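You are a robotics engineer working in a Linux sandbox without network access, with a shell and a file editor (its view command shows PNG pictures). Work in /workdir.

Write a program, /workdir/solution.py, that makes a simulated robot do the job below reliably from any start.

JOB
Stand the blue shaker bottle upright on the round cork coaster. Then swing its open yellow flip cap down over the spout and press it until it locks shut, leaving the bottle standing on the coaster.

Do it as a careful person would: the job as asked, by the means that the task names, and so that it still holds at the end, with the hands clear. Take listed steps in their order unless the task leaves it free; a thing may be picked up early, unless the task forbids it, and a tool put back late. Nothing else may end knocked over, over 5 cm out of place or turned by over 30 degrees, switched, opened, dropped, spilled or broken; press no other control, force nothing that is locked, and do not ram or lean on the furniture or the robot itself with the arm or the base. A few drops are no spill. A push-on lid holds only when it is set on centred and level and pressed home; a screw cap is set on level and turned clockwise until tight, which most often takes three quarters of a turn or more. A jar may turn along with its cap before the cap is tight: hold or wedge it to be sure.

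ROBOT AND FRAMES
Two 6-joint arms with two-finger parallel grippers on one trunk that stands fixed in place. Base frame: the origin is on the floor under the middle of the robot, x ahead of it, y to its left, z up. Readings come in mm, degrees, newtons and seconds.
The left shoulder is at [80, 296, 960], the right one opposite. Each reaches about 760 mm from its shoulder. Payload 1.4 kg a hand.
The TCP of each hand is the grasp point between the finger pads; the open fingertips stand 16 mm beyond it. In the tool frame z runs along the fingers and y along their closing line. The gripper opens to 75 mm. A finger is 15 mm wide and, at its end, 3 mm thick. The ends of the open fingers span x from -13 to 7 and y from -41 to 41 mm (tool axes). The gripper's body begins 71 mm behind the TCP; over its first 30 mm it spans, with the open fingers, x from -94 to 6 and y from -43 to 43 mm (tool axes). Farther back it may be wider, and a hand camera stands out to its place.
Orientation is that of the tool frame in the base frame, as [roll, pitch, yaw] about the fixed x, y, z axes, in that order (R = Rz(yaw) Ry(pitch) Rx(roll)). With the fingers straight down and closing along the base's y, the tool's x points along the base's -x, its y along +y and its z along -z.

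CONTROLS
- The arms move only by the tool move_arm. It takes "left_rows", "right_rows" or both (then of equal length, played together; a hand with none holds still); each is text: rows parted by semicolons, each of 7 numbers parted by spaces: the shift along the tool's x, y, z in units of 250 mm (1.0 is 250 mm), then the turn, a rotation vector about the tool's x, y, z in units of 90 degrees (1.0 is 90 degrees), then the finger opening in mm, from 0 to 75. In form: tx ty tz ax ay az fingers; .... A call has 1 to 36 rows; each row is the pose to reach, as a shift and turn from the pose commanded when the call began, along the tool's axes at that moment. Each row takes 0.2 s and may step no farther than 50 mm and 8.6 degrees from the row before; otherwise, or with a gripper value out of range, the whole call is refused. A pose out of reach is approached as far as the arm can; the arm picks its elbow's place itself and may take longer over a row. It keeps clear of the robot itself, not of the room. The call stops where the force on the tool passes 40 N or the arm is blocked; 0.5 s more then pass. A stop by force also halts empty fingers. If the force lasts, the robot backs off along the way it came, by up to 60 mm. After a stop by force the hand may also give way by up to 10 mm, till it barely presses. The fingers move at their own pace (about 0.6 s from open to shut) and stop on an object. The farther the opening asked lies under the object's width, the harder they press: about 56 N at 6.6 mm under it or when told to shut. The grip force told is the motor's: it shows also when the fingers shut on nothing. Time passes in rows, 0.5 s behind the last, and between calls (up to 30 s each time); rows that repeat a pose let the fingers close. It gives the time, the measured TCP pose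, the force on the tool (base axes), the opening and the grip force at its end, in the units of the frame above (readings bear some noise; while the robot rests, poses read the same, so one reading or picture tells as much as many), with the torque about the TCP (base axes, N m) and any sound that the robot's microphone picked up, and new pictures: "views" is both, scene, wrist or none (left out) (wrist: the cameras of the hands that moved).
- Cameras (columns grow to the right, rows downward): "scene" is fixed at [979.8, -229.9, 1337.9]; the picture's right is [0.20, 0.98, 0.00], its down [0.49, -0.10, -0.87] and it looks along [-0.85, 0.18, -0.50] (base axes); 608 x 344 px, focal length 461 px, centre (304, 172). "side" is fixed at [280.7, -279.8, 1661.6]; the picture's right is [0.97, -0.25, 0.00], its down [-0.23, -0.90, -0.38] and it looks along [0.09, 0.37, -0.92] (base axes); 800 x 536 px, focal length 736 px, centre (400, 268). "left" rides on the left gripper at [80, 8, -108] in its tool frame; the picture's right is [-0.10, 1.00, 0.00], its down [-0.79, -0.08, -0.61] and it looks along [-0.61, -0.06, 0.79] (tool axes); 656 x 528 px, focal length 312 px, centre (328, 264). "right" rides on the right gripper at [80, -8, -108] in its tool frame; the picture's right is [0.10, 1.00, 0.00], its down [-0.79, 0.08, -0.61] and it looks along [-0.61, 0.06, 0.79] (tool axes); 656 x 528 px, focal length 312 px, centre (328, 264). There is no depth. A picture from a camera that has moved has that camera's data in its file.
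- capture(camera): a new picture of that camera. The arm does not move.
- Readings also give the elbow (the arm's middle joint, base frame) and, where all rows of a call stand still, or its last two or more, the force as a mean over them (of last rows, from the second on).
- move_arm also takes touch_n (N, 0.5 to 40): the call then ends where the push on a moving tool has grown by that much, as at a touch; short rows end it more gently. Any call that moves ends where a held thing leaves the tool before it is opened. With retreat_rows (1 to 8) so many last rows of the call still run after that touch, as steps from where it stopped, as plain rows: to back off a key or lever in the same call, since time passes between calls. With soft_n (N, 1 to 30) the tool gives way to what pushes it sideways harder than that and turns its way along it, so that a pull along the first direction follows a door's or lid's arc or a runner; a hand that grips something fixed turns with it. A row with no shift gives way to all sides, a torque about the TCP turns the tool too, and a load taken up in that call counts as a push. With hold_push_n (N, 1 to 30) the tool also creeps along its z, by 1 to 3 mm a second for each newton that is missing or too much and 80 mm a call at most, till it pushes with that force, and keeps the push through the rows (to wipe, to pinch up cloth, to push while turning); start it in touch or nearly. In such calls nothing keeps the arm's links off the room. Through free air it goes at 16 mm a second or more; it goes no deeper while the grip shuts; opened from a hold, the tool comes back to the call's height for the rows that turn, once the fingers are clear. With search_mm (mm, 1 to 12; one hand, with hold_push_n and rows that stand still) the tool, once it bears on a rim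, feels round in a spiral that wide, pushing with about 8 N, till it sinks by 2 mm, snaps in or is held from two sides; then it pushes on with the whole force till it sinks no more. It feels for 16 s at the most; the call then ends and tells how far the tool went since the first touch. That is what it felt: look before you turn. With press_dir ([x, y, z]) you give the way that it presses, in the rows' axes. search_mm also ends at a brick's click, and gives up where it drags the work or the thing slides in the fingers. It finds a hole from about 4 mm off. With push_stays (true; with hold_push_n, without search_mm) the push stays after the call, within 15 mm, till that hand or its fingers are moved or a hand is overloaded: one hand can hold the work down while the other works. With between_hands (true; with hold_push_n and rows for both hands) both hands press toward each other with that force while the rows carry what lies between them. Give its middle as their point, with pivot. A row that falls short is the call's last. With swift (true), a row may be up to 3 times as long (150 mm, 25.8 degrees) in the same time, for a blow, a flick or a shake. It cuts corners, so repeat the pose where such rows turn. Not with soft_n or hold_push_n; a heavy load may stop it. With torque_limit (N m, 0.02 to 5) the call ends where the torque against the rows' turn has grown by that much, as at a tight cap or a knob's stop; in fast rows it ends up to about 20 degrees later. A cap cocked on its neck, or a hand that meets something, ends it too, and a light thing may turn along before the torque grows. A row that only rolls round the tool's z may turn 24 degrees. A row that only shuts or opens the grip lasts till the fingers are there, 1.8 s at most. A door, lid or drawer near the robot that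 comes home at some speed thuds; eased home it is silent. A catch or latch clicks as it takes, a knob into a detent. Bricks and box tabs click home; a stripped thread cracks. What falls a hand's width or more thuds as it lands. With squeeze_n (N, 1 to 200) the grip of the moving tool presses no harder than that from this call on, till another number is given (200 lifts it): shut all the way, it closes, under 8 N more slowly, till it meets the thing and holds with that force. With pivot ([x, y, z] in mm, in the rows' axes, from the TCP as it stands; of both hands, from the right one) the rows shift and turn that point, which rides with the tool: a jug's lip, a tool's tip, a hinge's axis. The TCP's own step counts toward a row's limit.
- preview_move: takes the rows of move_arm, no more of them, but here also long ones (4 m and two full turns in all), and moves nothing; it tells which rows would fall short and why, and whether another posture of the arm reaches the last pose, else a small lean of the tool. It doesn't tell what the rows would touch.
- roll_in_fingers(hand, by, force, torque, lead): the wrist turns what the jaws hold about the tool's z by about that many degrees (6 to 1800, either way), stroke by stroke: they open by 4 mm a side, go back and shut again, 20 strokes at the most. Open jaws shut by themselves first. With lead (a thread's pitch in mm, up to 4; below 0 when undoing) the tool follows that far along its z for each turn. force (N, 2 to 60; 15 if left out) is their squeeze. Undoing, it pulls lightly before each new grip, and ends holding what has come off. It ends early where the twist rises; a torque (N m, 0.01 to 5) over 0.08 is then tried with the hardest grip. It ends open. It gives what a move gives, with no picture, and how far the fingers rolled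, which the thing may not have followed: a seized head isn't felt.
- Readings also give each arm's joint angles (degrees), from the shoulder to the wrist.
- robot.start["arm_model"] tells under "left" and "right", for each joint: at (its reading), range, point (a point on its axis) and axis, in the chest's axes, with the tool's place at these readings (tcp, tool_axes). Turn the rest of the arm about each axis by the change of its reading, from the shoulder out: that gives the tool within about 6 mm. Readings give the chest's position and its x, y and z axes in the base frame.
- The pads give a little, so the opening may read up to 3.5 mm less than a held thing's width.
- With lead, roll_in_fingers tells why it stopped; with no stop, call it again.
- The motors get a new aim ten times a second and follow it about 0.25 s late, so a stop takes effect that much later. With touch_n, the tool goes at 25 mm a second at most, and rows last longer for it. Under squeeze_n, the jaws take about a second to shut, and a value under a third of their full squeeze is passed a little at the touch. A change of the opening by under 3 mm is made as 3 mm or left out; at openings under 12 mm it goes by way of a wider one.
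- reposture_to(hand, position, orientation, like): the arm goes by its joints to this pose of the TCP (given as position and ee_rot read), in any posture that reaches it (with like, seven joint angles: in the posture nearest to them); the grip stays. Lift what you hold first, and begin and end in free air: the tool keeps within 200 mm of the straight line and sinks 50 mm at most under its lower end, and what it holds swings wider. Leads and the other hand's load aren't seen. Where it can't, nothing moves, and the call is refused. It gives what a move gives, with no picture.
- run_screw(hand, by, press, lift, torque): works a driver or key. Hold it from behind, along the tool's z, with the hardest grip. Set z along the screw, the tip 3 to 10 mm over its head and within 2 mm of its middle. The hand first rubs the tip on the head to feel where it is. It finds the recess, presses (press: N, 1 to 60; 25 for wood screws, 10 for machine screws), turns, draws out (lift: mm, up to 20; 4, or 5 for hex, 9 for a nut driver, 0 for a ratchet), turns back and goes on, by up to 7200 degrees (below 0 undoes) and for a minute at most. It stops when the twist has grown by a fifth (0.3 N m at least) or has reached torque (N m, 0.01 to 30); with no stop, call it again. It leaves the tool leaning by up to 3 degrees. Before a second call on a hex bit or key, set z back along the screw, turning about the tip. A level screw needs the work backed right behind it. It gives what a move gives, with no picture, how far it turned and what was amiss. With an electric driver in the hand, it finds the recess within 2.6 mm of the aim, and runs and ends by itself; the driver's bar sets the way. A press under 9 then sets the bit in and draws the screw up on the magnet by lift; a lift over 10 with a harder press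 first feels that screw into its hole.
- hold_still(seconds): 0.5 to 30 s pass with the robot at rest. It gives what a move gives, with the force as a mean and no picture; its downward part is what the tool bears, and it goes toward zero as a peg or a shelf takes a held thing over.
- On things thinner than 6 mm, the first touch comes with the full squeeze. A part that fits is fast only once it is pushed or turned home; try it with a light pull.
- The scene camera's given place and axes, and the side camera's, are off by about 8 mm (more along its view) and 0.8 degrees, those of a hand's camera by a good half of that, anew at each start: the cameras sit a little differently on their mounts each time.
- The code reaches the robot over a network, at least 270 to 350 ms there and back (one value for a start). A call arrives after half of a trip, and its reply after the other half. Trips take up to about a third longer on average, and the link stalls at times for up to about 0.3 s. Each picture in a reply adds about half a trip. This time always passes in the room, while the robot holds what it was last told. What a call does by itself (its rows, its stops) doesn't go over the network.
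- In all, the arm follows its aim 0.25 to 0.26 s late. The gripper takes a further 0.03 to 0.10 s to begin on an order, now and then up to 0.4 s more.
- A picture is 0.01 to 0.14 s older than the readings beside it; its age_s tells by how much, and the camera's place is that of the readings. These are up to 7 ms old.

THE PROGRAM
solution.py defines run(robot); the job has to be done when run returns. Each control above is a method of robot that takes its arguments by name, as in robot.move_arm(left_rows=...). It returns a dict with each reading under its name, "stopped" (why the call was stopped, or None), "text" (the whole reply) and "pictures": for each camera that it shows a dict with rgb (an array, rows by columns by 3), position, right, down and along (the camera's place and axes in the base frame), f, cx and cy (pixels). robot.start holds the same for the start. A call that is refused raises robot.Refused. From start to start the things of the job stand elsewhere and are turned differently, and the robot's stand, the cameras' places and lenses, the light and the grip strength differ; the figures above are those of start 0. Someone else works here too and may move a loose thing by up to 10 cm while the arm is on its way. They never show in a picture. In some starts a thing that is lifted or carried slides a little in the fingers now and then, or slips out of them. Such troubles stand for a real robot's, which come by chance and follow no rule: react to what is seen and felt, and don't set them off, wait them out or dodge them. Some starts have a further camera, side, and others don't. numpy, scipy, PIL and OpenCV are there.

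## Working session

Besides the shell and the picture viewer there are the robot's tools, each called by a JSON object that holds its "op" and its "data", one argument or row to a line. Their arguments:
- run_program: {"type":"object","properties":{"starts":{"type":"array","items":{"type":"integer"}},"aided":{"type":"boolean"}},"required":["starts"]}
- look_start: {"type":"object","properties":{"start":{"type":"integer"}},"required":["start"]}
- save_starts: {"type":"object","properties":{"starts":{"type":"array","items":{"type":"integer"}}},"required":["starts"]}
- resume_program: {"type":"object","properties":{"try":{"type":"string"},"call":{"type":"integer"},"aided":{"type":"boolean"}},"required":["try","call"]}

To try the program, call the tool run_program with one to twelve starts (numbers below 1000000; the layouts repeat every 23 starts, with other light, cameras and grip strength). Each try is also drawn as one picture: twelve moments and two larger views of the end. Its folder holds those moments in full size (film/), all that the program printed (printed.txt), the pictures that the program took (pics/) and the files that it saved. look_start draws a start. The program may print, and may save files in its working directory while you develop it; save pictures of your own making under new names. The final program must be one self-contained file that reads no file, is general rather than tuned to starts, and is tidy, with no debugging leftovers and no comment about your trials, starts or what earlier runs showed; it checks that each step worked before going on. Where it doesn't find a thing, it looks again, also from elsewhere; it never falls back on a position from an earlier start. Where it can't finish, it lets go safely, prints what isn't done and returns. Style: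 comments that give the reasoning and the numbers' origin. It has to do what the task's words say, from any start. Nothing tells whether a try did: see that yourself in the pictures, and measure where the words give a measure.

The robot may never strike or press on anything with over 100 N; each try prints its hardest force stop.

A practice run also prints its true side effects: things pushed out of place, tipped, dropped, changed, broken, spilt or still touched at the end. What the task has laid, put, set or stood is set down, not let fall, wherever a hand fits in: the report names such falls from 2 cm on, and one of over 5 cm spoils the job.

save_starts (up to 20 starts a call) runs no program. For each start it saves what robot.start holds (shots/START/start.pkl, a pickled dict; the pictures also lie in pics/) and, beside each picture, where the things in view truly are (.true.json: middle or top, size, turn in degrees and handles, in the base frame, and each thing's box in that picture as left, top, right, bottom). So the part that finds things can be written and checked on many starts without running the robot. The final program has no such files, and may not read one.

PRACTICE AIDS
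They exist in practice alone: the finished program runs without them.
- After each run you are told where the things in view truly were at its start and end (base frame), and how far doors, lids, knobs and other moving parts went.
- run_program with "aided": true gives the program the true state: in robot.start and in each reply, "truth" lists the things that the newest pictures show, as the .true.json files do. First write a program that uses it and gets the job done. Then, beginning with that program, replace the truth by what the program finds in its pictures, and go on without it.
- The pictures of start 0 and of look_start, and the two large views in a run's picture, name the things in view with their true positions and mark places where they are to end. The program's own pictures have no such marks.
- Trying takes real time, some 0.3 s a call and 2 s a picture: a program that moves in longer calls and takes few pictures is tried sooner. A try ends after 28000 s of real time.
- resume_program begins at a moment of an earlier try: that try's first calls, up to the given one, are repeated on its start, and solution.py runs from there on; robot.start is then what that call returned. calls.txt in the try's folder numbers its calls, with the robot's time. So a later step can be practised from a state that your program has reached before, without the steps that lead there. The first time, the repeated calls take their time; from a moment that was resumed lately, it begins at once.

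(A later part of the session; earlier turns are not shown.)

{"op": "run_program", "data": {
  "starts": [9,10,11,12,13,16,17,18,19,20,22,38],
  "aided": true
}}

```text
start 9: the program crashed; ended at 65 s after 32 calls; force stops 0; side effects: blue shaker/cap is still touched; picture: runs/012_start9/film.png
truly, at the start (base frame, mm): shaker bottle middle [559.0, -194.0, 789.0], turned -41.0 degrees; coaster middle [502.0, -33.0, 708.0], turned 0.0 degrees; flip cap middle [590.0, -159.0, 930.0], turned to 120.0 degrees (shut 0.0, open 140.0); shaker lid middle [559.0, -194.0, 881.0], turned -41.0 degrees; carry loop middle [589.0, -160.0, 907.0], turned to 80.0 degrees (shut 0.0, open 95.0); pothos in a red pot middle [547.0, 389.0, 884.0], turned -45.0 degrees; first walnut drawer middle [175.0, 223.0, 622.0], slid to 0.0 (shut 0.0, open 270.0); plant saucer middle [555.0, 400.0, 714.0], turned -45.0 degrees; second walnut drawer middle [610.0, -213.0, 622.0], slid to 0.0 (shut 0.0, open 270.0); dark cloth middle [394.0, 602.0, 721.0], its own corners [[365.0, 601.0, 706.0], [369.0, 525.0, 721.0], [510.0, 566.0, 706.0], [407.0, 672.0, 706.0]], 37% lying open
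truly, at the end (base frame, mm): shaker bottle middle [508.0, -50.0, 820.0], turned 46.0 degrees; coaster middle [502.0, -33.0, 708.0], turned 0.0 degrees; flip cap middle [480.0, -14.0, 962.0], turned to 120.4 degrees (shut 0.0, open 140.0); shaker lid middle [512.0, -48.0, 912.0], turned 46.0 degrees; carry loop middle [481.0, -16.0, 938.0], turned to 80.2 degrees (shut 0.0, open 95.0); mug middle [806.0, 0.0, 752.0], turned -85.0 degrees; second walnut drawer middle [610.0, -213.0, 622.0], slid to 0.0 (shut 0.0, open 270.0); pothos in a red pot middle [545.0, 389.0, 884.0], turned -45.0 degrees; dark cloth middle [394.0, 602.0, 721.0], its own corners [[365.0, 601.0, 706.0], [369.0, 525.0, 721.0], [510.0, 566.0, 706.0], [407.0, 672.0, 706.0]], 37% lying open; teaspoon middle [884.0, -106.0, 712.0], turned 33.0 degrees; plant saucer middle [555.0, 399.0, 714.0], turned -45.0 degrees
truly, parts that move: flip cap turns from 0 (shut) to 140 (open) degrees: 120 at the start, 120 to 120.4 on the way, 120.4 at the end; carry loop turns from 0 (shut) to 95 (open) degrees: 80 at the start, 80 to 80.2 on the way, 80.2 at the end; first walnut drawer slides from 0 (shut) to 270 (open) mm: 0 at the start, 0 to 0 on the way, 0 at the end; second walnut drawer slides from 0 (shut) to 270 (open) mm: 0 at the start, 0 to 0 on the way, 0 at the end
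Traceback (most recent call last):
  File "solution.py", line 1379, in run
    try: _run(Spy(robot))
         ~~~~^^^^^^^^^^^^
  File "solution.py", line 1297, in run
    job.move_bottle()
    ~~~~~~~~~~~~~~~^^
  File "solution.py", line 1100, in move_bottle
    offset = self.offset_while_held(CARRY_HEIGHT, 6)
  File "solution.py", line 1359, in outer
    r = inner(*a, **k)
  File "solution.py", line 1038, in offset_while_held
    bottle = max((find_bottle(view, self.bottle, cap, reach, 25, tilt_sigma=3 + view.aim_error, yaw_sigma=8)
  File "solution.py", line 1038, in <genexpr>
    bottle = max((find_bottle(view, self.bottle, cap, reach, 25, tilt_sigma=3 + view.aim_error, yaw_sigma=8)
                  ~~~~~~~~~~~^^^^^^^^^^^^^^^^^^^^^^^^^^^^^^^^^^^^^^^^^^^^^^^^^^^^^^^^^^^^^^^^^^^^^^^^^^^^^^^
  File "solution.py", line 1347, in outer
    print('  ', len(LOG) - 1, name, 'none' if s is None else '%s yaw %.0f lean %.1f cap %.1f q %.2f %.2f' % (s.frame[:3, 3], heading(s.frame[:3, 0]), lean(s.frame), s.cap, s.edges, s.colours))
                                                             ~~~~~~~~~~~~~~~~~~~~~~~~~~~~~~~~~~~~~~~~~~~~~^~~~~~~~~~~~~~~~~~~~~~~~~~~~~~~~~~~~~~~~~~~~~~~~~~~~~~~~~~~~~~~~~~~~~~~~~~~~~~~~~~~~~
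TypeError: must be real number, not NoneType

start 10: the program crashed; ended at 74 s after 33 calls; force stops 0; side effects: blue shaker/cap is still touched; picture: runs/012_start10/film.png
truly, at the start (base frame, mm): shaker bottle middle [654.0, -122.0, 789.0], turned -6.0 degrees; coaster middle [369.0, 79.0, 708.0], turned 168.0 degrees; flip cap middle [659.0, -75.0, 930.0], turned to 120.0 degrees (shut 0.0, open 140.0); pothos in a red pot middle [547.0, 389.0, 884.0], turned -45.0 degrees; first walnut drawer middle [175.0, 223.0, 622.0], slid to 0.0 (shut 0.0, open 270.0); shaker lid middle [654.0, -122.0, 881.0], turned -6.0 degrees; plant saucer middle [555.0, 400.0, 714.0], turned -45.0 degrees; carry loop middle [659.0, -77.0, 907.0], turned to 80.0 degrees (shut 0.0, open 95.0); second walnut drawer middle [610.0, -213.0, 622.0], slid to 0.0 (shut 0.0, open 270.0); dark cloth middle [394.0, 602.0, 721.0], its own corners [[365.0, 601.0, 706.0], [369.0, 525.0, 721.0], [510.0, 566.0, 706.0], [407.0, 672.0, 706.0]], 37% lying open
truly, at the end (base frame, mm): shaker bottle middle [364.0, 85.0, 814.0], turned 60.0 degrees; coaster middle [369.0, 79.0, 708.0], turned 168.0 degrees; flip cap middle [320.0, 106.0, 955.0], turned to 120.6 degrees (shut 0.0, open 140.0); shaker lid middle [362.0, 83.0, 906.0], turned 60.0 degrees; carry loop middle [322.0, 105.0, 931.0], turned to 80.3 degrees (shut 0.0, open 95.0); pothos in a red pot middle [547.0, 389.0, 884.0], turned -45.0 degrees; dark cloth middle [394.0, 602.0, 721.0], its own corners [[365.0, 601.0, 706.0], [369.0, 525.0, 721.0], [510.0, 566.0, 706.0], [407.0, 672.0, 706.0]], 37% lying open; plant saucer middle [555.0, 400.0, 714.0], turned -45.0 degrees
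truly, parts that move: flip cap turns from 0 (shut) to 140 (open) degrees: 120 at the start, 120 to 120.6 on the way, 120.6 at the end; first walnut drawer slides from 0 (shut) to 270 (open) mm: 0 at the start, 0 to 0 on the way, 0 at the end; carry loop turns from 0 (shut) to 95 (open) degrees: 80 at the start, 80 to 80.3 on the way, 80.3 at the end; second walnut drawer slides from 0 (shut) to 270 (open) mm: 0 at the start, 0 to 0 on the way, 0 at the end
Traceback (most recent call last):
  File "solution.py", line 1379, in run
    try: _run(Spy(robot))
         ~~~~^^^^^^^^^^^^
  File "solution.py", line 1297, in run
    job.move_bottle()
    ~~~~~~~~~~~~~~~^^
  File "solution.py", line 1100, in move_bottle
    offset = self.offset_while_held(CARRY_HEIGHT, 6)
  File "solution.py", line 1359, in outer
    r = inner(*a, **k)
  File "solution.py", line 1038, in offset_while_held
    bottle = max((find_bottle(view, self.bottle, cap, reach, 25, tilt_sigma=3 + view.aim_error, yaw_sigma=8)
  File "solution.py", line 1038, in <genexpr>
    bottle = max((find_bottle(view, self.bottle, cap, reach, 25, tilt_sigma=3 + view.aim_error, yaw_sigma=8)
                  ~~~~~~~~~~~^^^^^^^^^^^^^^^^^^^^^^^^^^^^^^^^^^^^^^^^^^^^^^^^^^^^^^^^^^^^^^^^^^^^^^^^^^^^^^^
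  File "solution.py", line 1347, in outer
    print('  ', len(LOG) - 1, name, 'none' if s is None else '%s yaw %.0f lean %.1f cap %.1f q %.2f %.2f' % (s.frame[:3, 3], heading(s.frame[:3, 0]), lean(s.frame), s.cap, s.edges, s.colours))
                                                             ~~~~~~~~~~~~~~~~~~~~~~~~~~~~~~~~~~~~~~~~~~~~~^~~~~~~~~~~~~~~~~~~~~~~~~~~~~~~~~~~~~~~~~~~~~~~~~~~~~~~~~~~~~~~~~~~~~~~~~~~~~~~~~~~~~
TypeError: must be real number, not NoneType

start 11: the program crashed; ended at 63 s after 33 calls; force stops 0; side effects: blue shaker/cap is still touched; picture: runs/012_start11/film.png
truly, at the start (base frame, mm): shaker bottle middle [594.0, -209.0, 789.0], turned -16.0 degrees; coaster middle [482.0, 6.0, 708.0], turned 149.0 degrees; flip cap middle [607.0, -164.0, 930.0], turned to 120.0 degrees (shut 0.0, open 140.0); shaker lid middle [594.0, -209.0, 881.0], turned -16.0 degrees; carry loop middle [606.0, -165.0, 907.0], turned to 80.0 degrees (shut 0.0, open 95.0); pothos in a red pot middle [547.0, 389.0, 884.0], turned -45.0 degrees; first walnut drawer middle [175.0, 223.0, 622.0], slid to 0.0 (shut 0.0, open 270.0); plant saucer middle [555.0, 400.0, 714.0], turned -45.0 degrees; second walnut drawer middle [610.0, -213.0, 622.0], slid to 0.0 (shut 0.0, open 270.0); dark cloth middle [394.0, 602.0, 721.0], its own corners [[365.0, 601.0, 706.0], [369.0, 525.0, 721.0], [510.0, 566.0, 706.0], [407.0, 672.0, 706.0]], 37% lying open
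truly, at the end (base frame, mm): shaker bottle middle [481.0, -7.0, 813.0], turned 45.0 degrees; coaster middle [482.0, 6.0, 708.0], turned 149.0 degrees; flip cap middle [457.0, 30.0, 956.0], turned to 120.4 degrees (shut 0.0, open 140.0); shaker lid middle [487.0, -5.0, 905.0], turned 45.0 degrees; carry loop middle [457.0, 28.0, 932.0], turned to 80.2 degrees (shut 0.0, open 95.0); mug middle [806.0, 0.0, 752.0], turned -85.0 degrees; second walnut drawer middle [610.0, -213.0, 622.0], slid to 0.0 (shut 0.0, open 270.0); pothos in a red pot middle [547.0, 389.0, 884.0], turned -45.0 degrees; dark cloth middle [394.0, 602.0, 721.0], its own corners [[365.0, 601.0, 706.0], [369.0, 525.0, 721.0], [510.0, 566.0, 706.0], [407.0, 672.0, 706.0]], 37% lying open; plant saucer middle [555.0, 400.0, 714.0], turned -45.0 degrees
truly, parts that move: flip cap turns from 0 (shut) to 140 (open) degrees: 120 at the start, 120 to 120.4 on the way, 120.4 at the end; carry loop turns from 0 (shut) to 95 (open) degrees: 80 at the start, 80 to 80.2 on the way, 80.2 at the end; first walnut drawer slides from 0 (shut) to 270 (open) mm: 0 at the start, 0 to 0 on the way, 0 at the end; second walnut drawer slides from 0 (shut) to 270 (open) mm: 0 at the start, 0 to 0 on the way, 0 at the end
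Traceback (most recent call last):
  File "solution.py", line 1379, in run
    try: _run(Spy(robot))
         ~~~~^^^^^^^^^^^^
  File "solution.py", line 1297, in run
    job.move_bottle()
    ~~~~~~~~~~~~~~~^^
  File "solution.py", line 1100, in move_bottle
    offset = self.offset_while_held(CARRY_HEIGHT, 6)
  File "solution.py", line 1359, in outer
    r = inner(*a, **k)
  File "solution.py", line 1038, in offset_while_held
    bottle = max((find_bottle(view, self.bottle, cap, reach, 25, tilt_sigma=3 + view.aim_error, yaw_sigma=8)
  File "solution.py", line 1038, in <genexpr>
    bottle = max((find_bottle(view, self.bottle, cap, reach, 25, tilt_sigma=3 + view.aim_error, yaw_sigma=8)
                  ~~~~~~~~~~~^^^^^^^^^^^^^^^^^^^^^^^^^^^^^^^^^^^^^^^^^^^^^^^^^^^^^^^^^^^^^^^^^^^^^^^^^^^^^^^
  File "solution.py", line 1347, in outer
    print('  ', len(LOG) - 1, name, 'none' if s is None else '%s yaw %.0f lean %.1f cap %.1f q %.2f %.2f' % (s.frame[:3, 3], heading(s.frame[:3, 0]), lean(s.frame), s.cap, s.edges, s.colours))
                                                             ~~~~~~~~~~~~~~~~~~~~~~~~~~~~~~~~~~~~~~~~~~~~~^~~~~~~~~~~~~~~~~~~~~~~~~~~~~~~~~~~~~~~~~~~~~~~~~~~~~~~~~~~~~~~~~~~~~~~~~~~~~~~~~~~~~
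TypeError: must be real number, not NoneType

start 12: the program crashed; ended at 80 s after 32 calls; force stops 0; side effects: blue shaker/cap is still touched; picture: runs/012_start12/film.png
truly, at the start (base frame, mm): shaker bottle middle [564.0, -15.0, 789.0], turned 29.0 degrees; coaster middle [330.0, 159.0, 708.0], turned -136.0 degrees; flip cap middle [541.0, 27.0, 930.0], turned to 120.0 degrees (shut 0.0, open 140.0); carry loop middle [541.0, 25.0, 907.0], turned to 80.0 degrees (shut 0.0, open 95.0); pothos in a red pot middle [476.0, 460.0, 884.0], turned -45.0 degrees; shaker lid middle [564.0, -15.0, 881.0], turned 29.0 degrees; plant saucer middle [484.0, 470.0, 714.0], turned -45.0 degrees; second walnut drawer middle [540.0, -142.0, 622.0], slid to 0.0 (shut 0.0, open 270.0); mug middle [735.0, 71.0, 752.0], turned -85.0 degrees
truly, at the end (base frame, mm): shaker bottle middle [330.0, 151.0, 818.0], turned 73.0 degrees; coaster middle [330.0, 159.0, 708.0], turned -136.0 degrees; flip cap middle [280.0, 166.0, 957.0], turned to 120.6 degrees (shut 0.0, open 140.0); shaker lid middle [327.0, 152.0, 910.0], turned 73.0 degrees; carry loop middle [283.0, 165.0, 934.0], turned to 80.3 degrees (shut 0.0, open 95.0); pothos in a red pot middle [476.0, 460.0, 884.0], turned -45.0 degrees; plant saucer middle [484.0, 470.0, 714.0], turned -45.0 degrees; mug middle [735.0, 71.0, 752.0], turned -85.0 degrees
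truly, parts that move: flip cap turns from 0 (shut) to 140 (open) degrees: 120 at the start, 120 to 120.6 on the way, 120.6 at the end; carry loop turns from 0 (shut) to 95 (open) degrees: 80 at the start, 80 to 80.3 on the way, 80.3 at the end; second walnut drawer slides from 0 (shut) to 270 (open) mm: 0 at the start, 0 to 0 on the way, 0 at the end
Traceback (most recent call last):
  File "solution.py", line 1379, in run
    try: _run(Spy(robot))
         ~~~~^^^^^^^^^^^^
  File "solution.py", line 1297, in run
    job.move_bottle()
    ~~~~~~~~~~~~~~~^^
  File "solution.py", line 1100, in move_bottle
    offset = self.offset_while_held(CARRY_HEIGHT, 6)
  File "solution.py", line 1359, in outer
    r = inner(*a, **k)
  File "solution.py", line 1038, in offset_while_held
    bottle = max((find_bottle(view, self.bottle, cap, reach, 25, tilt_sigma=3 + view.aim_error, yaw_sigma=8)
  File "solution.py", line 1038, in <genexpr>
    bottle = max((find_bottle(view, self.bottle, cap, reach, 25, tilt_sigma=3 + view.aim_error, yaw_sigma=8)
                  ~~~~~~~~~~~^^^^^^^^^^^^^^^^^^^^^^^^^^^^^^^^^^^^^^^^^^^^^^^^^^^^^^^^^^^^^^^^^^^^^^^^^^^^^^^
  File "solution.py", line 1347, in outer
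    print('  ', len(LOG) - 1, name, 'none' if s is None else '%s yaw %.0f lean %.1f cap %.1f q %.2f %.2f' % (s.frame[:3, 3], heading(s.frame[:3, 0]), lean(s.frame), s.cap, s.edges, s.colours))
                                                             ~~~~~~~~~~~~~~~~~~~~~~~~~~~~~~~~~~~~~~~~~~~~~^~~~~~~~~~~~~~~~~~~~~~~~~~~~~~~~~~~~~~~~~~~~~~~~~~~~~~~~~~~~~~~~~~~~~~~~~~~~~~~~~~~~~
TypeError: must be real number, not NoneType

start 13: the program crashed; ended at 111 s after 55 calls; force stops 0; side effects: blue shaker/cap is still touched; picture: runs/012_start13/film.png
truly, at the start (base frame, mm): shaker bottle middle [631.0, -111.0, 789.0], turned -92.0 degrees; coaster middle [460.0, -88.0, 708.0], turned -154.0 degrees; flip cap middle [679.0, -112.0, 930.0], turned to 120.0 degrees (shut 0.0, open 140.0); first walnut drawer middle [210.0, 258.0, 622.0], slid to 0.0 (shut 0.0, open 270.0); shaker lid middle [631.0, -111.0, 881.0], turned -92.0 degrees; pothos in a red pot middle [582.0, 425.0, 884.0], turned -45.0 degrees; carry loop middle [677.0, -112.0, 907.0], turned to 80.0 degrees (shut 0.0, open 95.0); plant saucer middle [590.0, 435.0, 714.0], turned -45.0 degrees; second walnut drawer middle [646.0, -177.0, 622.0], slid to 0.0 (shut 0.0, open 270.0); dark cloth middle [429.0, 637.0, 721.0], its own corners [[401.0, 637.0, 706.0], [405.0, 561.0, 721.0], [545.0, 602.0, 706.0], [442.0, 707.0, 706.0]], 37% lying open
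truly, at the end (base frame, mm): shaker bottle middle [456.0, -82.0, 822.0], turned -149.0 degrees; coaster middle [458.0, -89.0, 708.0], turned -155.0 degrees; flip cap middle [475.0, -126.0, 963.0], turned to 121.7 degrees (shut 0.0, open 140.0); shaker lid middle [452.0, -84.0, 914.0], turned -149.0 degrees; carry loop middle [474.0, -123.0, 940.0], turned to 80.4 degrees (shut 0.0, open 95.0); first walnut drawer middle [210.0, 258.0, 622.0], slid to 0.0 (shut 0.0, open 270.0); pothos in a red pot middle [582.0, 425.0, 884.0], turned -45.0 degrees
truly, parts that move: flip cap turns from 0 (shut) to 140 (open) degrees: 120 at the start, 120 to 121.7 on the way, 121.7 at the end; first walnut drawer slides from 0 (shut) to 270 (open) mm: 0 at the start, 0 to 0 on the way, 0 at the end; carry loop turns from 0 (shut) to 95 (open) degrees: 80 at the start, 80 to 80.4 on the way, 80.4 at the end; second walnut drawer slides from 0 (shut) to 270 (open) mm: 0 at the start, 0 to 0 on the way, 0 at the end
Backing off: the arm was stopped: stopped in row 9 (right hand): the held thing left the tool; the commanded pose is now the measured one
Traceback (most recent call last):
  File "solution.py", line 1379, in run
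    try: _run(Spy(robot))
         ~~~~^^^^^^^^^^^^
  File "solution.py", line 1297, in run
    job.move_bottle()
    ~~~~~~~~~~~~~~~^^
  File "solution.py", line 1100, in move_bottle
    offset = self.offset_while_held(CARRY_HEIGHT, 6)
  File "solution.py", line 1359, in outer
    r = inner(*a, **k)
  File "solution.py", line 1038, in offset_while_held
    bottle = max((find_bottle(view, self.bottle, cap, reach, 25, tilt_sigma=3 + view.aim_error, yaw_sigma=8)
  File "solution.py", line 1038, in <genexpr>
    bottle = max((find_bottle(view, self.bottle, cap, reach, 25, tilt_sigma=3 + view.aim_error, yaw_sigma=8)
                  ~~~~~~~~~~~^^^^^^^^^^^^^^^^^^^^^^^^^^^^^^^^^^^^^^^^^^^^^^^^^^^^^^^^^^^^^^^^^^^^^^^^^^^^^^^
  File "solution.py", line 1347, in outer
    print('  ', len(LOG) - 1, name, 'none' if s is None else '%s yaw %.0f lean %.1f cap %.1f q %.2f %.2f' % (s.frame[:3, 3], heading(s.frame[:3, 0]), lean(s.frame), s.cap, s.edges, s.colours))
                                                             ~~~~~~~~~~~~~~~~~~~~~~~~~~~~~~~~~~~~~~~~~~~~~^~~~~~~~~~~~~~~~~~~~~~~~~~~~~~~~~~~~~~~~~~~~~~~~~~~~~~~~~~~~~~~~~~~~~~~~~~~~~~~~~~~~~
TypeError: must be real number, not NoneType

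start 16: the program crashed; ended at 65 s after 31 calls; force stops 0; side effects: blue shaker/cap is still touched; picture: runs/012_start16/film.png
truly, at the start (base frame, mm): shaker bottle middle [639.0, -78.0, 789.0], turned -15.0 degrees; coaster middle [412.0, -45.0, 708.0], turned -138.0 degrees; flip cap middle [651.0, -33.0, 930.0], turned to 120.0 degrees (shut 0.0, open 140.0); pothos in a red pot middle [512.0, 425.0, 884.0], turned -45.0 degrees; plant saucer middle [520.0, 435.0, 714.0], turned -45.0 degrees; first walnut drawer middle [139.0, 258.0, 622.0], slid to 0.0 (shut 0.0, open 270.0); shaker lid middle [639.0, -78.0, 881.0], turned -15.0 degrees; second walnut drawer middle [575.0, -177.0, 622.0], slid to 0.0 (shut 0.0, open 270.0); carry loop middle [651.0, -35.0, 907.0], turned to 80.0 degrees (shut 0.0, open 95.0); dark cloth middle [358.0, 637.0, 721.0], its own corners [[330.0, 637.0, 706.0], [334.0, 561.0, 721.0], [474.0, 602.0, 706.0], [372.0, 707.0, 706.0]], 37% lying open
truly, at the end (base frame, mm): shaker bottle middle [406.0, -53.0, 807.0], turned 30.0 degrees; coaster middle [412.0, -45.0, 708.0], turned -138.0 degrees; flip cap middle [378.0, -12.0, 947.0], turned to 120.4 degrees (shut 0.0, open 140.0); shaker lid middle [403.0, -53.0, 899.0], turned 30.0 degrees; carry loop middle [380.0, -14.0, 924.0], turned to 80.2 degrees (shut 0.0, open 95.0); pothos in a red pot middle [512.0, 425.0, 884.0], turned -45.0 degrees; mug middle [771.0, 35.0, 752.0], turned -85.0 degrees; plant saucer middle [520.0, 435.0, 714.0], turned -45.0 degrees; dark cloth middle [358.0, 637.0, 721.0], its own corners [[330.0, 637.0, 706.0], [334.0, 561.0, 721.0], [474.0, 602.0, 706.0], [372.0, 707.0, 706.0]], 37% lying open
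truly, parts that move: flip cap turns from 0 (shut) to 140 (open) degrees: 120 at the start, 120 to 120.4 on the way, 120.4 at the end; first walnut drawer slides from 0 (shut) to 270 (open) mm: 0 at the start, 0 to 0 on the way, 0 at the end; second walnut drawer slides from 0 (shut) to 270 (open) mm: 0 at the start, 0 to 0 on the way, 0 at the end; carry loop turns from 0 (shut) to 95 (open) degrees: 80 at the start, 80 to 80.2 on the way, 80.2 at the end
Traceback (most recent call last):
  File "solution.py", line 1379, in run
    try: _run(Spy(robot))
         ~~~~^^^^^^^^^^^^
  File "solution.py", line 1297, in run
    job.move_bottle()
    ~~~~~~~~~~~~~~~^^
  File "solution.py", line 1100, in move_bottle
    offset = self.offset_while_held(CARRY_HEIGHT, 6)
  File "solution.py", line 1359, in outer
    r = inner(*a, **k)
  File "solution.py", line 1038, in offset_while_held
    bottle = max((find_bottle(view, self.bottle, cap, reach, 25, tilt_sigma=3 + view.aim_error, yaw_sigma=8)
  File "solution.py", line 1038, in <genexpr>
    bottle = max((find_bottle(view, self.bottle, cap, reach, 25, tilt_sigma=3 + view.aim_error, yaw_sigma=8)
                  ~~~~~~~~~~~^^^^^^^^^^^^^^^^^^^^^^^^^^^^^^^^^^^^^^^^^^^^^^^^^^^^^^^^^^^^^^^^^^^^^^^^^^^^^^^
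  File "solution.py", line 1347, in outer
    print('  ', len(LOG) - 1, name, 'none' if s is None else '%s yaw %.0f lean %.1f cap %.1f q %.2f %.2f' % (s.frame[:3, 3], heading(s.frame[:3, 0]), lean(s.frame), s.cap, s.edges, s.colours))
                                                             ~~~~~~~~~~~~~~~~~~~~~~~~~~~~~~~~~~~~~~~~~~~~~^~~~~~~~~~~~~~~~~~~~~~~~~~~~~~~~~~~~~~~~~~~~~~~~~~~~~~~~~~~~~~~~~~~~~~~~~~~~~~~~~~~~~
TypeError: must be real number, not NoneType

start 17: the program crashed; ended at 110 s after 54 calls; force stops 0; side effects: blue shaker/cap is still touched; picture: runs/012_start17/film.png
truly, at the start (base frame, mm): shaker bottle middle [493.0, -149.0, 789.0], turned 161.0 degrees; coaster middle [363.0, 84.0, 708.0], turned -52.0 degrees; flip cap middle [477.0, -194.0, 930.0], turned to 120.0 degrees (shut 0.0, open 140.0); carry loop middle [478.0, -192.0, 907.0], turned to 80.0 degrees (shut 0.0, open 95.0); shaker lid middle [493.0, -149.0, 881.0], turned 161.0 degrees; pothos in a red pot middle [512.0, 425.0, 884.0], turned -45.0 degrees; plant saucer middle [520.0, 435.0, 714.0], turned -45.0 degrees; second walnut drawer middle [575.0, -177.0, 622.0], slid to 0.0 (shut 0.0, open 270.0); dark cloth middle [358.0, 637.0, 721.0], its own corners [[330.0, 637.0, 706.0], [334.0, 561.0, 721.0], [474.0, 602.0, 706.0], [372.0, 707.0, 706.0]], 37% lying open
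truly, at the end (base frame, mm): shaker bottle middle [355.0, 86.0, 814.0], turned -162.0 degrees; coaster middle [363.0, 84.0, 708.0], turned -52.0 degrees; flip cap middle [364.0, 39.0, 954.0], turned to 122.9 degrees (shut 0.0, open 140.0); shaker lid middle [351.0, 86.0, 906.0], turned -162.0 degrees; carry loop middle [364.0, 43.0, 932.0], turned to 80.7 degrees (shut 0.0, open 95.0); pothos in a red pot middle [512.0, 425.0, 884.0], turned -45.0 degrees; plant saucer middle [520.0, 435.0, 714.0], turned -45.0 degrees; dark cloth middle [358.0, 637.0, 721.0], its own corners [[330.0, 637.0, 706.0], [334.0, 561.0, 721.0], [474.0, 602.0, 706.0], [372.0, 707.0, 706.0]], 37% lying open
truly, parts that move: flip cap turns from 0 (shut) to 140 (open) degrees: 120 at the start, 120 to 122.9 on the way, 122.9 at the end; carry loop turns from 0 (shut) to 95 (open) degrees: 80 at the start, 80 to 80.7 on the way, 80.7 at the end; second walnut drawer slides from 0 (shut) to 270 (open) mm: 0 at the start, 0 to 0 on the way, 0 at the end; first walnut drawer slides from 0 (shut) to 270 (open) mm: 0 at the start, 0 to 0 on the way, 0 at the end
Backing off: the arm was stopped: stopped in row 6 (right hand): the held thing left the tool; the commanded pose is now the measured one
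Traceback (most recent call last):
  File "solution.py", line 1379, in run
    try: _run(Spy(robot))
         ~~~~^^^^^^^^^^^^
  File "solution.py", line 1297, in run
    job.move_bottle()
    ~~~~~~~~~~~~~~~^^
  File "solution.py", line 1100, in move_bottle
    offset = self.offset_while_held(CARRY_HEIGHT, 6)
  File "solution.py", line 1359, in outer
    r = inner(*a, **k)
  File "solution.py", line 1038, in offset_while_held
    bottle = max((find_bottle(view, self.bottle, cap, reach, 25, tilt_sigma=3 + view.aim_error, yaw_sigma=8)
  File "solution.py", line 1038, in <genexpr>
    bottle = max((find_bottle(view, self.bottle, cap, reach, 25, tilt_sigma=3 + view.aim_error, yaw_sigma=8)
                  ~~~~~~~~~~~^^^^^^^^^^^^^^^^^^^^^^^^^^^^^^^^^^^^^^^^^^^^^^^^^^^^^^^^^^^^^^^^^^^^^^^^^^^^^^^
  File "solution.py", line 1347, in outer
    print('  ', len(LOG) - 1, name, 'none' if s is None else '%s yaw %.0f lean %.1f cap %.1f q %.2f %.2f' % (s.frame[:3, 3], heading(s.frame[:3, 0]), lean(s.frame), s.cap, s.edges, s.colours))
                                                             ~~~~~~~~~~~~~~~~~~~~~~~~~~~~~~~~~~~~~~~~~~~~~^~~~~~~~~~~~~~~~~~~~~~~~~~~~~~~~~~~~~~~~~~~~~~~~~~~~~~~~~~~~~~~~~~~~~~~~~~~~~~~~~~~~~
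TypeError: must be real number, not NoneType

start 18: the program crashed; ended at 61 s after 29 calls; force stops 0; side effects: blue shaker/cap is still touched; picture: runs/012_start18/film.png
truly, at the start (base frame, mm): shaker bottle middle [564.0, -34.0, 789.0], turned -74.0 degrees; coaster middle [474.0, 66.0, 708.0], turned 55.0 degrees; flip cap middle [610.0, -21.0, 930.0], turned to 120.0 degrees (shut 0.0, open 140.0); pothos in a red pot middle [512.0, 425.0, 884.0], turned -45.0 degrees; plant saucer middle [520.0, 435.0, 714.0], turned -45.0 degrees; shaker lid middle [564.0, -34.0, 881.0], turned -74.0 degrees; second walnut drawer middle [575.0, -177.0, 622.0], slid to 0.0 (shut 0.0, open 270.0); carry loop middle [608.0, -22.0, 907.0], turned to 80.0 degrees (shut 0.0, open 95.0); dark cloth middle [358.0, 637.0, 721.0], its own corners [[330.0, 637.0, 706.0], [334.0, 561.0, 721.0], [474.0, 602.0, 706.0], [372.0, 707.0, 706.0]], 37% lying open
truly, at the end (base frame, mm): shaker bottle middle [471.0, 66.0, 818.0], turned -147.0 degrees; coaster middle [474.0, 66.0, 708.0], turned 55.0 degrees; flip cap middle [491.0, 30.0, 961.0], turned to 120.3 degrees (shut 0.0, open 140.0); shaker lid middle [467.0, 68.0, 910.0], turned -147.0 degrees; carry loop middle [491.0, 31.0, 938.0], turned to 80.2 degrees (shut 0.0, open 95.0); mug middle [771.0, 35.0, 752.0], turned -85.0 degrees; pothos in a red pot middle [512.0, 425.0, 884.0], turned -45.0 degrees; plant saucer middle [520.0, 435.0, 714.0], turned -45.0 degrees; second walnut drawer middle [575.0, -177.0, 622.0], slid to 0.0 (shut 0.0, open 270.0); dark cloth middle [358.0, 637.0, 721.0], its own corners [[330.0, 637.0, 706.0], [334.0, 561.0, 721.0], [474.0, 602.0, 706.0], [372.0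, 707.0, 706.0]], 37% lying open
truly, parts that move: flip cap turns from 0 (shut) to 140 (open) degrees: 120 at the start, 120 to 120.3 on the way, 120.3 at the end; second walnut drawer slides from 0 (shut) to 270 (open) mm: 0 at the start, 0 to 0 on the way, 0 at the end; carry loop turns from 0 (shut) to 95 (open) degrees: 80 at the start, 80 to 80.2 on the way, 80.2 at the end; first walnut drawer slides from 0 (shut) to 270 (open) mm: 0 at the start, 0 to 0 on the way, 0 at the end
Traceback (most recent call last):
  File "solution.py", line 1379, in run
    try: _run(Spy(robot))
         ~~~~^^^^^^^^^^^^
  File "solution.py", line 1297, in run
    job.move_bottle()
    ~~~~~~~~~~~~~~~^^
  File "solution.py", line 1100, in move_bottle
    offset = self.offset_while_held(CARRY_HEIGHT, 6)
  File "solution.py", line 1359, in outer
    r = inner(*a, **k)
  File "solution.py", line 1038, in offset_while_held
    bottle = max((find_bottle(view, self.bottle, cap, reach, 25, tilt_sigma=3 + view.aim_error, yaw_sigma=8)
  File "solution.py", line 1038, in <genexpr>
    bottle = max((find_bottle(view, self.bottle, cap, reach, 25, tilt_sigma=3 + view.aim_error, yaw_sigma=8)
                  ~~~~~~~~~~~^^^^^^^^^^^^^^^^^^^^^^^^^^^^^^^^^^^^^^^^^^^^^^^^^^^^^^^^^^^^^^^^^^^^^^^^^^^^^^^
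  File "solution.py", line 1347, in outer
    print('  ', len(LOG) - 1, name, 'none' if s is None else '%s yaw %.0f lean %.1f cap %.1f q %.2f %.2f' % (s.frame[:3, 3], heading(s.frame[:3, 0]), lean(s.frame), s.cap, s.edges, s.colours))
                                                             ~~~~~~~~~~~~~~~~~~~~~~~~~~~~~~~~~~~~~~~~~~~~~^~~~~~~~~~~~~~~~~~~~~~~~~~~~~~~~~~~~~~~~~~~~~~~~~~~~~~~~~~~~~~~~~~~~~~~~~~~~~~~~~~~~~
TypeError: must be real number, not NoneType

start 19: the program crashed; ended at 65 s after 32 calls; force stops 0; side effects: blue shaker/cap is still touched; picture: runs/012_start19/film.png
truly, at the start (base frame, mm): shaker bottle middle [649.0, -71.0, 789.0], turned -154.0 degrees; coaster middle [403.0, -38.0, 708.0], turned -64.0 degrees; flip cap middle [670.0, -113.0, 930.0], turned to 120.0 degrees (shut 0.0, open 140.0); pothos in a red pot middle [512.0, 425.0, 884.0], turned -45.0 degrees; plant saucer middle [520.0, 435.0, 714.0], turned -45.0 degrees; carry loop middle [669.0, -112.0, 907.0], turned to 80.0 degrees (shut 0.0, open 95.0); second walnut drawer middle [575.0, -177.0, 622.0], slid to 0.0 (shut 0.0, open 270.0); shaker lid middle [649.0, -71.0, 881.0], turned -154.0 degrees; dark cloth middle [358.0, 637.0, 721.0], its own corners [[330.0, 637.0, 706.0], [334.0, 561.0, 721.0], [474.0, 602.0, 706.0], [372.0, 707.0, 706.0]], 37% lying open
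truly, at the end (base frame, mm): shaker bottle middle [411.0, -48.0, 815.0], turned -147.0 degrees; coaster middle [403.0, -38.0, 708.0], turned -64.0 degrees; flip cap middle [429.0, -80.0, 959.0], turned to 120.5 degrees (shut 0.0, open 140.0); shaker lid middle [406.0, -43.0, 907.0], turned -147.0 degrees; carry loop middle [429.0, -79.0, 936.0], turned to 80.2 degrees (shut 0.0, open 95.0); pothos in a red pot middle [512.0, 425.0, 884.0], turned -45.0 degrees; plant saucer middle [520.0, 435.0, 714.0], turned -45.0 degrees; mug middle [771.0, 35.0, 752.0], turned -85.0 degrees; dark cloth middle [358.0, 637.0, 721.0], its own corners [[330.0, 637.0, 706.0], [334.0, 561.0, 721.0], [474.0, 602.0, 706.0], [372.0, 707.0, 706.0]], 37% lying open
truly, parts that move: flip cap turns from 0 (shut) to 140 (open) degrees: 120 at the start, 120 to 120.5 on the way, 120.5 at the end; carry loop turns from 0 (shut) to 95 (open) degrees: 80 at the start, 80 to 80.2 on the way, 80.2 at the end; second walnut drawer slides from 0 (shut) to 270 (open) mm: 0 at the start, 0 to 0 on the way, 0 at the end; first walnut drawer slides from 0 (shut) to 270 (open) mm: 0 at the start, 0 to 0 on the way, 0 at the end
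Traceback (most recent call last):
  File "solution.py", line 1379, in run
    try: _run(Spy(robot))
         ~~~~^^^^^^^^^^^^
  File "solution.py", line 1297, in run
    job.move_bottle()
    ~~~~~~~~~~~~~~~^^
  File "solution.py", line 1100, in move_bottle
    offset = self.offset_while_held(CARRY_HEIGHT, 6)
  File "solution.py", line 1359, in outer
    r = inner(*a, **k)
  File "solution.py", line 1038, in offset_while_held
    bottle = max((find_bottle(view, self.bottle, cap, reach, 25, tilt_sigma=3 + view.aim_error, yaw_sigma=8)
  File "solution.py", line 1038, in <genexpr>
    bottle = max((find_bottle(view, self.bottle, cap, reach, 25, tilt_sigma=3 + view.aim_error, yaw_sigma=8)
                  ~~~~~~~~~~~^^^^^^^^^^^^^^^^^^^^^^^^^^^^^^^^^^^^^^^^^^^^^^^^^^^^^^^^^^^^^^^^^^^^^^^^^^^^^^^
  File "solution.py", line 1347, in outer
    print('  ', len(LOG) - 1, name, 'none' if s is None else '%s yaw %.0f lean %.1f cap %.1f q %.2f %.2f' % (s.frame[:3, 3], heading(s.frame[:3, 0]), lean(s.frame), s.cap, s.edges, s.colours))
                                                             ~~~~~~~~~~~~~~~~~~~~~~~~~~~~~~~~~~~~~~~~~~~~~^~~~~~~~~~~~~~~~~~~~~~~~~~~~~~~~~~~~~~~~~~~~~~~~~~~~~~~~~~~~~~~~~~~~~~~~~~~~~~~~~~~~~
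TypeError: must be real number, not NoneType

start 20: the program crashed; ended at 72 s after 33 calls; force stops 0; side effects: blue shaker/cap is still touched; picture: runs/012_start20/film.png
truly, at the start (base frame, mm): shaker bottle middle [701.0, -218.0, 789.0], turned -94.0 degrees; coaster middle [361.0, -54.0, 708.0], turned 8.0 degrees; flip cap middle [748.0, -222.0, 930.0], turned to 120.0 degrees (shut 0.0, open 140.0); pothos in a red pot middle [547.0, 389.0, 884.0], turned -45.0 degrees; first walnut drawer middle [175.0, 223.0, 622.0], slid to 0.0 (shut 0.0, open 270.0); shaker lid middle [701.0, -218.0, 881.0], turned -94.0 degrees; plant saucer middle [555.0, 400.0, 714.0], turned -45.0 degrees; second walnut drawer middle [610.0, -213.0, 622.0], slid to 0.0 (shut 0.0, open 270.0); dark cloth middle [394.0, 602.0, 721.0], its own corners [[365.0, 601.0, 706.0], [369.0, 525.0, 721.0], [510.0, 566.0, 706.0], [407.0, 672.0, 706.0]], 37% lying open; carry loop middle [746.0, -222.0, 907.0], turned to 80.0 degrees (shut 0.0, open 95.0)
truly, at the end (base frame, mm): shaker bottle middle [370.0, -70.0, 831.0], turned -136.0 degrees; coaster middle [361.0, -54.0, 708.0], turned 8.0 degrees; flip cap middle [400.0, -92.0, 976.0], turned to 120.6 degrees (shut 0.0, open 140.0); shaker lid middle [368.0, -62.0, 923.0], turned -136.0 degrees; carry loop middle [399.0, -92.0, 952.0], turned to 80.3 degrees (shut 0.0, open 95.0); pothos in a red pot middle [547.0, 389.0, 884.0], turned -45.0 degrees; dark cloth middle [394.0, 602.0, 721.0], its own corners [[365.0, 601.0, 706.0], [369.0, 525.0, 721.0], [510.0, 566.0, 706.0], [407.0, 672.0, 706.0]], 37% lying open; plant saucer middle [555.0, 400.0, 714.0], turned -45.0 degrees; second walnut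 drawer middle [610.0, -213.0, 622.0], slid to 0.0 (shut 0.0, open 270.0)
truly, parts that move: flip cap turns from 0 (shut) to 140 (open) degrees: 120 at the start, 120 to 120.6 on the way, 120.6 at the end; first walnut drawer slides from 0 (shut) to 270 (open) mm: 0 at the start, 0 to 0 on the way, 0 at the end; second walnut drawer slides from 0 (shut) to 270 (open) mm: 0 at the start, 0 to 0 on the way, 0 at the end; carry loop turns from 0 (shut) to 95 (open) degrees: 80 at the start, 80 to 80.3 on the way, 80.3 at the end
Traceback (most recent call last):
  File "solution.py", line 1379, in run
    try: _run(Spy(robot))
         ~~~~^^^^^^^^^^^^
  File "solution.py", line 1297, in run
    job.move_bottle()
    ~~~~~~~~~~~~~~~^^
  File "solution.py", line 1100, in move_bottle
    offset = self.offset_while_held(CARRY_HEIGHT, 6)
  File "solution.py", line 1359, in outer
    r = inner(*a, **k)
  File "solution.py", line 1038, in offset_while_held
    bottle = max((find_bottle(view, self.bottle, cap, reach, 25, tilt_sigma=3 + view.aim_error, yaw_sigma=8)
  File "solution.py", line 1038, in <genexpr>
    bottle = max((find_bottle(view, self.bottle, cap, reach, 25, tilt_sigma=3 + view.aim_error, yaw_sigma=8)
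                  ~~~~~~~~~~~^^^^^^^^^^^^^^^^^^^^^^^^^^^^^^^^^^^^^^^^^^^^^^^^^^^^^^^^^^^^^^^^^^^^^^^^^^^^^^^
  File "solution.py", line 1347, in outer
    print('  ', len(LOG) - 1, name, 'none' if s is None else '%s yaw %.0f lean %.1f cap %.1f q %.2f %.2f' % (s.frame[:3, 3], heading(s.frame[:3, 0]), lean(s.frame), s.cap, s.edges, s.colours))
                                                             ~~~~~~~~~~~~~~~~~~~~~~~~~~~~~~~~~~~~~~~~~~~~~^~~~~~~~~~~~~~~~~~~~~~~~~~~~~~~~~~~~~~~~~~~~~~~~~~~~~~~~~~~~~~~~~~~~~~~~~~~~~~~~~~~~~
TypeError: must be real number, not NoneType

start 22: the program crashed; ended at 69 s after 32 calls; force stops 0; side effects: blue shaker/cap is still touched; picture: runs/012_start22/film.png
truly, at the start (base frame, mm): shaker bottle middle [603.0, -98.0, 789.0], turned 14.0 degrees; coaster middle [456.0, 169.0, 708.0], turned -57.0 degrees; flip cap middle [592.0, -52.0, 930.0], turned to 120.0 degrees (shut 0.0, open 140.0); shaker lid middle [603.0, -98.0, 881.0], turned 14.0 degrees; first walnut drawer middle [175.0, 293.0, 622.0], slid to 0.0 (shut 0.0, open 270.0); carry loop middle [592.0, -54.0, 907.0], turned to 80.0 degrees (shut 0.0, open 95.0); pothos in a red pot middle [547.0, 460.0, 884.0], turned -45.0 degrees; plant saucer middle [555.0, 470.0, 714.0], turned -45.0 degrees; second walnut drawer middle [610.0, -142.0, 622.0], slid to 0.0 (shut 0.0, open 270.0); dark cloth middle [394.0, 672.0, 721.0], its own corners [[365.0, 672.0, 706.0], [369.0, 596.0, 721.0], [510.0, 637.0, 706.0], [407.0, 742.0, 706.0]], 37% lying open
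truly, at the end (base frame, mm): shaker bottle middle [460.0, 157.0, 810.0], turned 72.0 degrees; coaster middle [456.0, 169.0, 708.0], turned -57.0 degrees; flip cap middle [419.0, 181.0, 951.0], turned to 120.5 degrees (shut 0.0, open 140.0); shaker lid middle [463.0, 163.0, 902.0], turned 72.0 degrees; carry loop middle [420.0, 179.0, 928.0], turned to 80.3 degrees (shut 0.0, open 95.0); pothos in a red pot middle [547.0, 460.0, 884.0], turned -45.0 degrees; mug middle [806.0, 71.0, 752.0], turned -85.0 degrees; plant saucer middle [555.0, 470.0, 714.0], turned -45.0 degrees; first walnut drawer middle [175.0, 293.0, 622.0], slid to 0.0 (shut 0.0, open 270.0); second walnut drawer middle [610.0, -142.0, 622.0], slid to 0.0 (shut 0.0, open 270.0)
truly, parts that move: flip cap turns from 0 (shut) to 140 (open) degrees: 120 at the start, 120 to 120.5 on the way, 120.5 at the end; first walnut drawer slides from 0 (shut) to 270 (open) mm: 0 at the start, 0 to 0 on the way, 0 at the end; carry loop turns from 0 (shut) to 95 (open) degrees: 80 at the start, 80 to 80.3 on the way, 80.3 at the end; second walnut drawer slides from 0 (shut) to 270 (open) mm: 0 at the start, 0 to 0 on the way, 0 at the end
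Traceback (most recent call last):
  File "solution.py", line 1379, in run
    try: _run(Spy(robot))
         ~~~~^^^^^^^^^^^^
  File "solution.py", line 1297, in run
    job.move_bottle()
    ~~~~~~~~~~~~~~~^^
  File "solution.py", line 1100, in move_bottle
    offset = self.offset_while_held(CARRY_HEIGHT, 6)
  File "solution.py", line 1359, in outer
    r = inner(*a, **k)
  File "solution.py", line 1038, in offset_while_held
    bottle = max((find_bottle(view, self.bottle, cap, reach, 25, tilt_sigma=3 + view.aim_error, yaw_sigma=8)
  File "solution.py", line 1038, in <genexpr>
    bottle = max((find_bottle(view, self.bottle, cap, reach, 25, tilt_sigma=3 + view.aim_error, yaw_sigma=8)
                  ~~~~~~~~~~~^^^^^^^^^^^^^^^^^^^^^^^^^^^^^^^^^^^^^^^^^^^^^^^^^^^^^^^^^^^^^^^^^^^^^^^^^^^^^^^
  File "solution.py", line 1347, in outer
    print('  ', len(LOG) - 1, name, 'none' if s is None else '%s yaw %.0f lean %.1f cap %.1f q %.2f %.2f' % (s.frame[:3, 3], heading(s.frame[:3, 0]), lean(s.frame), s.cap, s.edges, s.colours))
                                                             ~~~~~~~~~~~~~~~~~~~~~~~~~~~~~~~~~~~~~~~~~~~~~^~~~~~~~~~~~~~~~~~~~~~~~~~~~~~~~~~~~~~~~~~~~~~~~~~~~~~~~~~~~~~~~~~~~~~~~~~~~~~~~~~~~~
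TypeError: must be real number, not NoneType

start 38: the program crashed; ended at 118 s after 50 calls; force stops 0; side effects: blue shaker/cap is still touched; picture: runs/012_start38/film.png
truly, at the start (base frame, mm): shaker bottle middle [608.0, -153.0, 789.0], turned 91.0 degrees; coaster middle [407.0, 88.0, 708.0], turned -103.0 degrees; flip cap middle [561.0, -154.0, 930.0], turned to 120.0 degrees (shut 0.0, open 140.0); carry loop middle [563.0, -154.0, 907.0], turned to 80.0 degrees (shut 0.0, open 95.0); shaker lid middle [608.0, -153.0, 881.0], turned 91.0 degrees; pothos in a red pot middle [547.0, 389.0, 884.0], turned -45.0 degrees; first walnut drawer middle [175.0, 223.0, 622.0], slid to 0.0 (shut 0.0, open 270.0); plant saucer middle [555.0, 400.0, 714.0], turned -45.0 degrees; second walnut drawer middle [610.0, -213.0, 622.0], slid to 0.0 (shut 0.0, open 270.0); dark cloth middle [394.0, 602.0, 721.0], its own corners [[365.0, 601.0, 706.0], [369.0, 525.0, 721.0], [510.0, 566.0, 706.0], [407.0, 672.0, 706.0]], 37% lying open
truly, at the end (base frame, mm): shaker bottle middle [421.0, 57.0, 820.0], turned 90.0 degrees; coaster middle [407.0, 88.0, 708.0], turned -103.0 degrees; flip cap middle [379.0, 73.0, 962.0], turned to 120.6 degrees (shut 0.0, open 140.0); shaker lid middle [425.0, 67.0, 912.0], turned 90.0 degrees; carry loop middle [380.0, 71.0, 939.0], turned to 80.3 degrees (shut 0.0, open 95.0); pothos in a red pot middle [547.0, 389.0, 884.0], turned -45.0 degrees; mug middle [806.0, 0.0, 752.0], turned -85.0 degrees; plant saucer middle [555.0, 400.0, 714.0], turned -45.0 degrees; dark cloth middle [394.0, 602.0, 721.0], its own corners [[365.0, 601.0, 706.0], [369.0, 525.0, 721.0], [510.0, 566.0, 706.0], [407.0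, 672.0, 706.0]], 37% lying open
truly, parts that move: flip cap turns from 0 (shut) to 140 (open) degrees: 120 at the start, 120 to 120.6 on the way, 120.6 at the end; carry loop turns from 0 (shut) to 95 (open) degrees: 80 at the start, 80 to 80.3 on the way, 80.3 at the end; first walnut drawer slides from 0 (shut) to 270 (open) mm: 0 at the start, 0 to 0 on the way, 0 at the end; second walnut drawer slides from 0 (shut) to 270 (open) mm: 0 at the start, 0 to 0 on the way, 0 at the end
Backing off: the bottle is not where it was
Traceback (most recent call last):
  File "solution.py", line 1379, in run
    try: _run(Spy(robot))
         ~~~~^^^^^^^^^^^^
  File "solution.py", line 1297, in run
    job.move_bottle()
    ~~~~~~~~~~~~~~~^^
  File "solution.py", line 1100, in move_bottle
    offset = self.offset_while_held(CARRY_HEIGHT, 6)
  File "solution.py", line 1359, in outer
    r = inner(*a, **k)
  File "solution.py", line 1038, in offset_while_held
    bottle = max((find_bottle(view, self.bottle, cap, reach, 25, tilt_sigma=3 + view.aim_error, yaw_sigma=8)
  File "solution.py", line 1038, in <genexpr>
    bottle = max((find_bottle(view, self.bottle, cap, reach, 25, tilt_sigma=3 + view.aim_error, yaw_sigma=8)
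                  ~~~~~~~~~~~^^^^^^^^^^^^^^^^^^^^^^^^^^^^^^^^^^^^^^^^^^^^^^^^^^^^^^^^^^^^^^^^^^^^^^^^^^^^^^^
  File "solution.py", line 1347, in outer
    print('  ', len(LOG) - 1, name, 'none' if s is None else '%s yaw %.0f lean %.1f cap %.1f q %.2f %.2f' % (s.frame[:3, 3], heading(s.frame[:3, 0]), lean(s.frame), s.cap, s.edges, s.colours))
                                                             ~~~~~~~~~~~~~~~~~~~~~~~~~~~~~~~~~~~~~~~~~~~~~^~~~~~~~~~~~~~~~~~~~~~~~~~~~~~~~~~~~~~~~~~~~~~~~~~~~~~~~~~~~~~~~~~~~~~~~~~~~~~~~~~~~~
TypeError: must be real number, not NoneType
```

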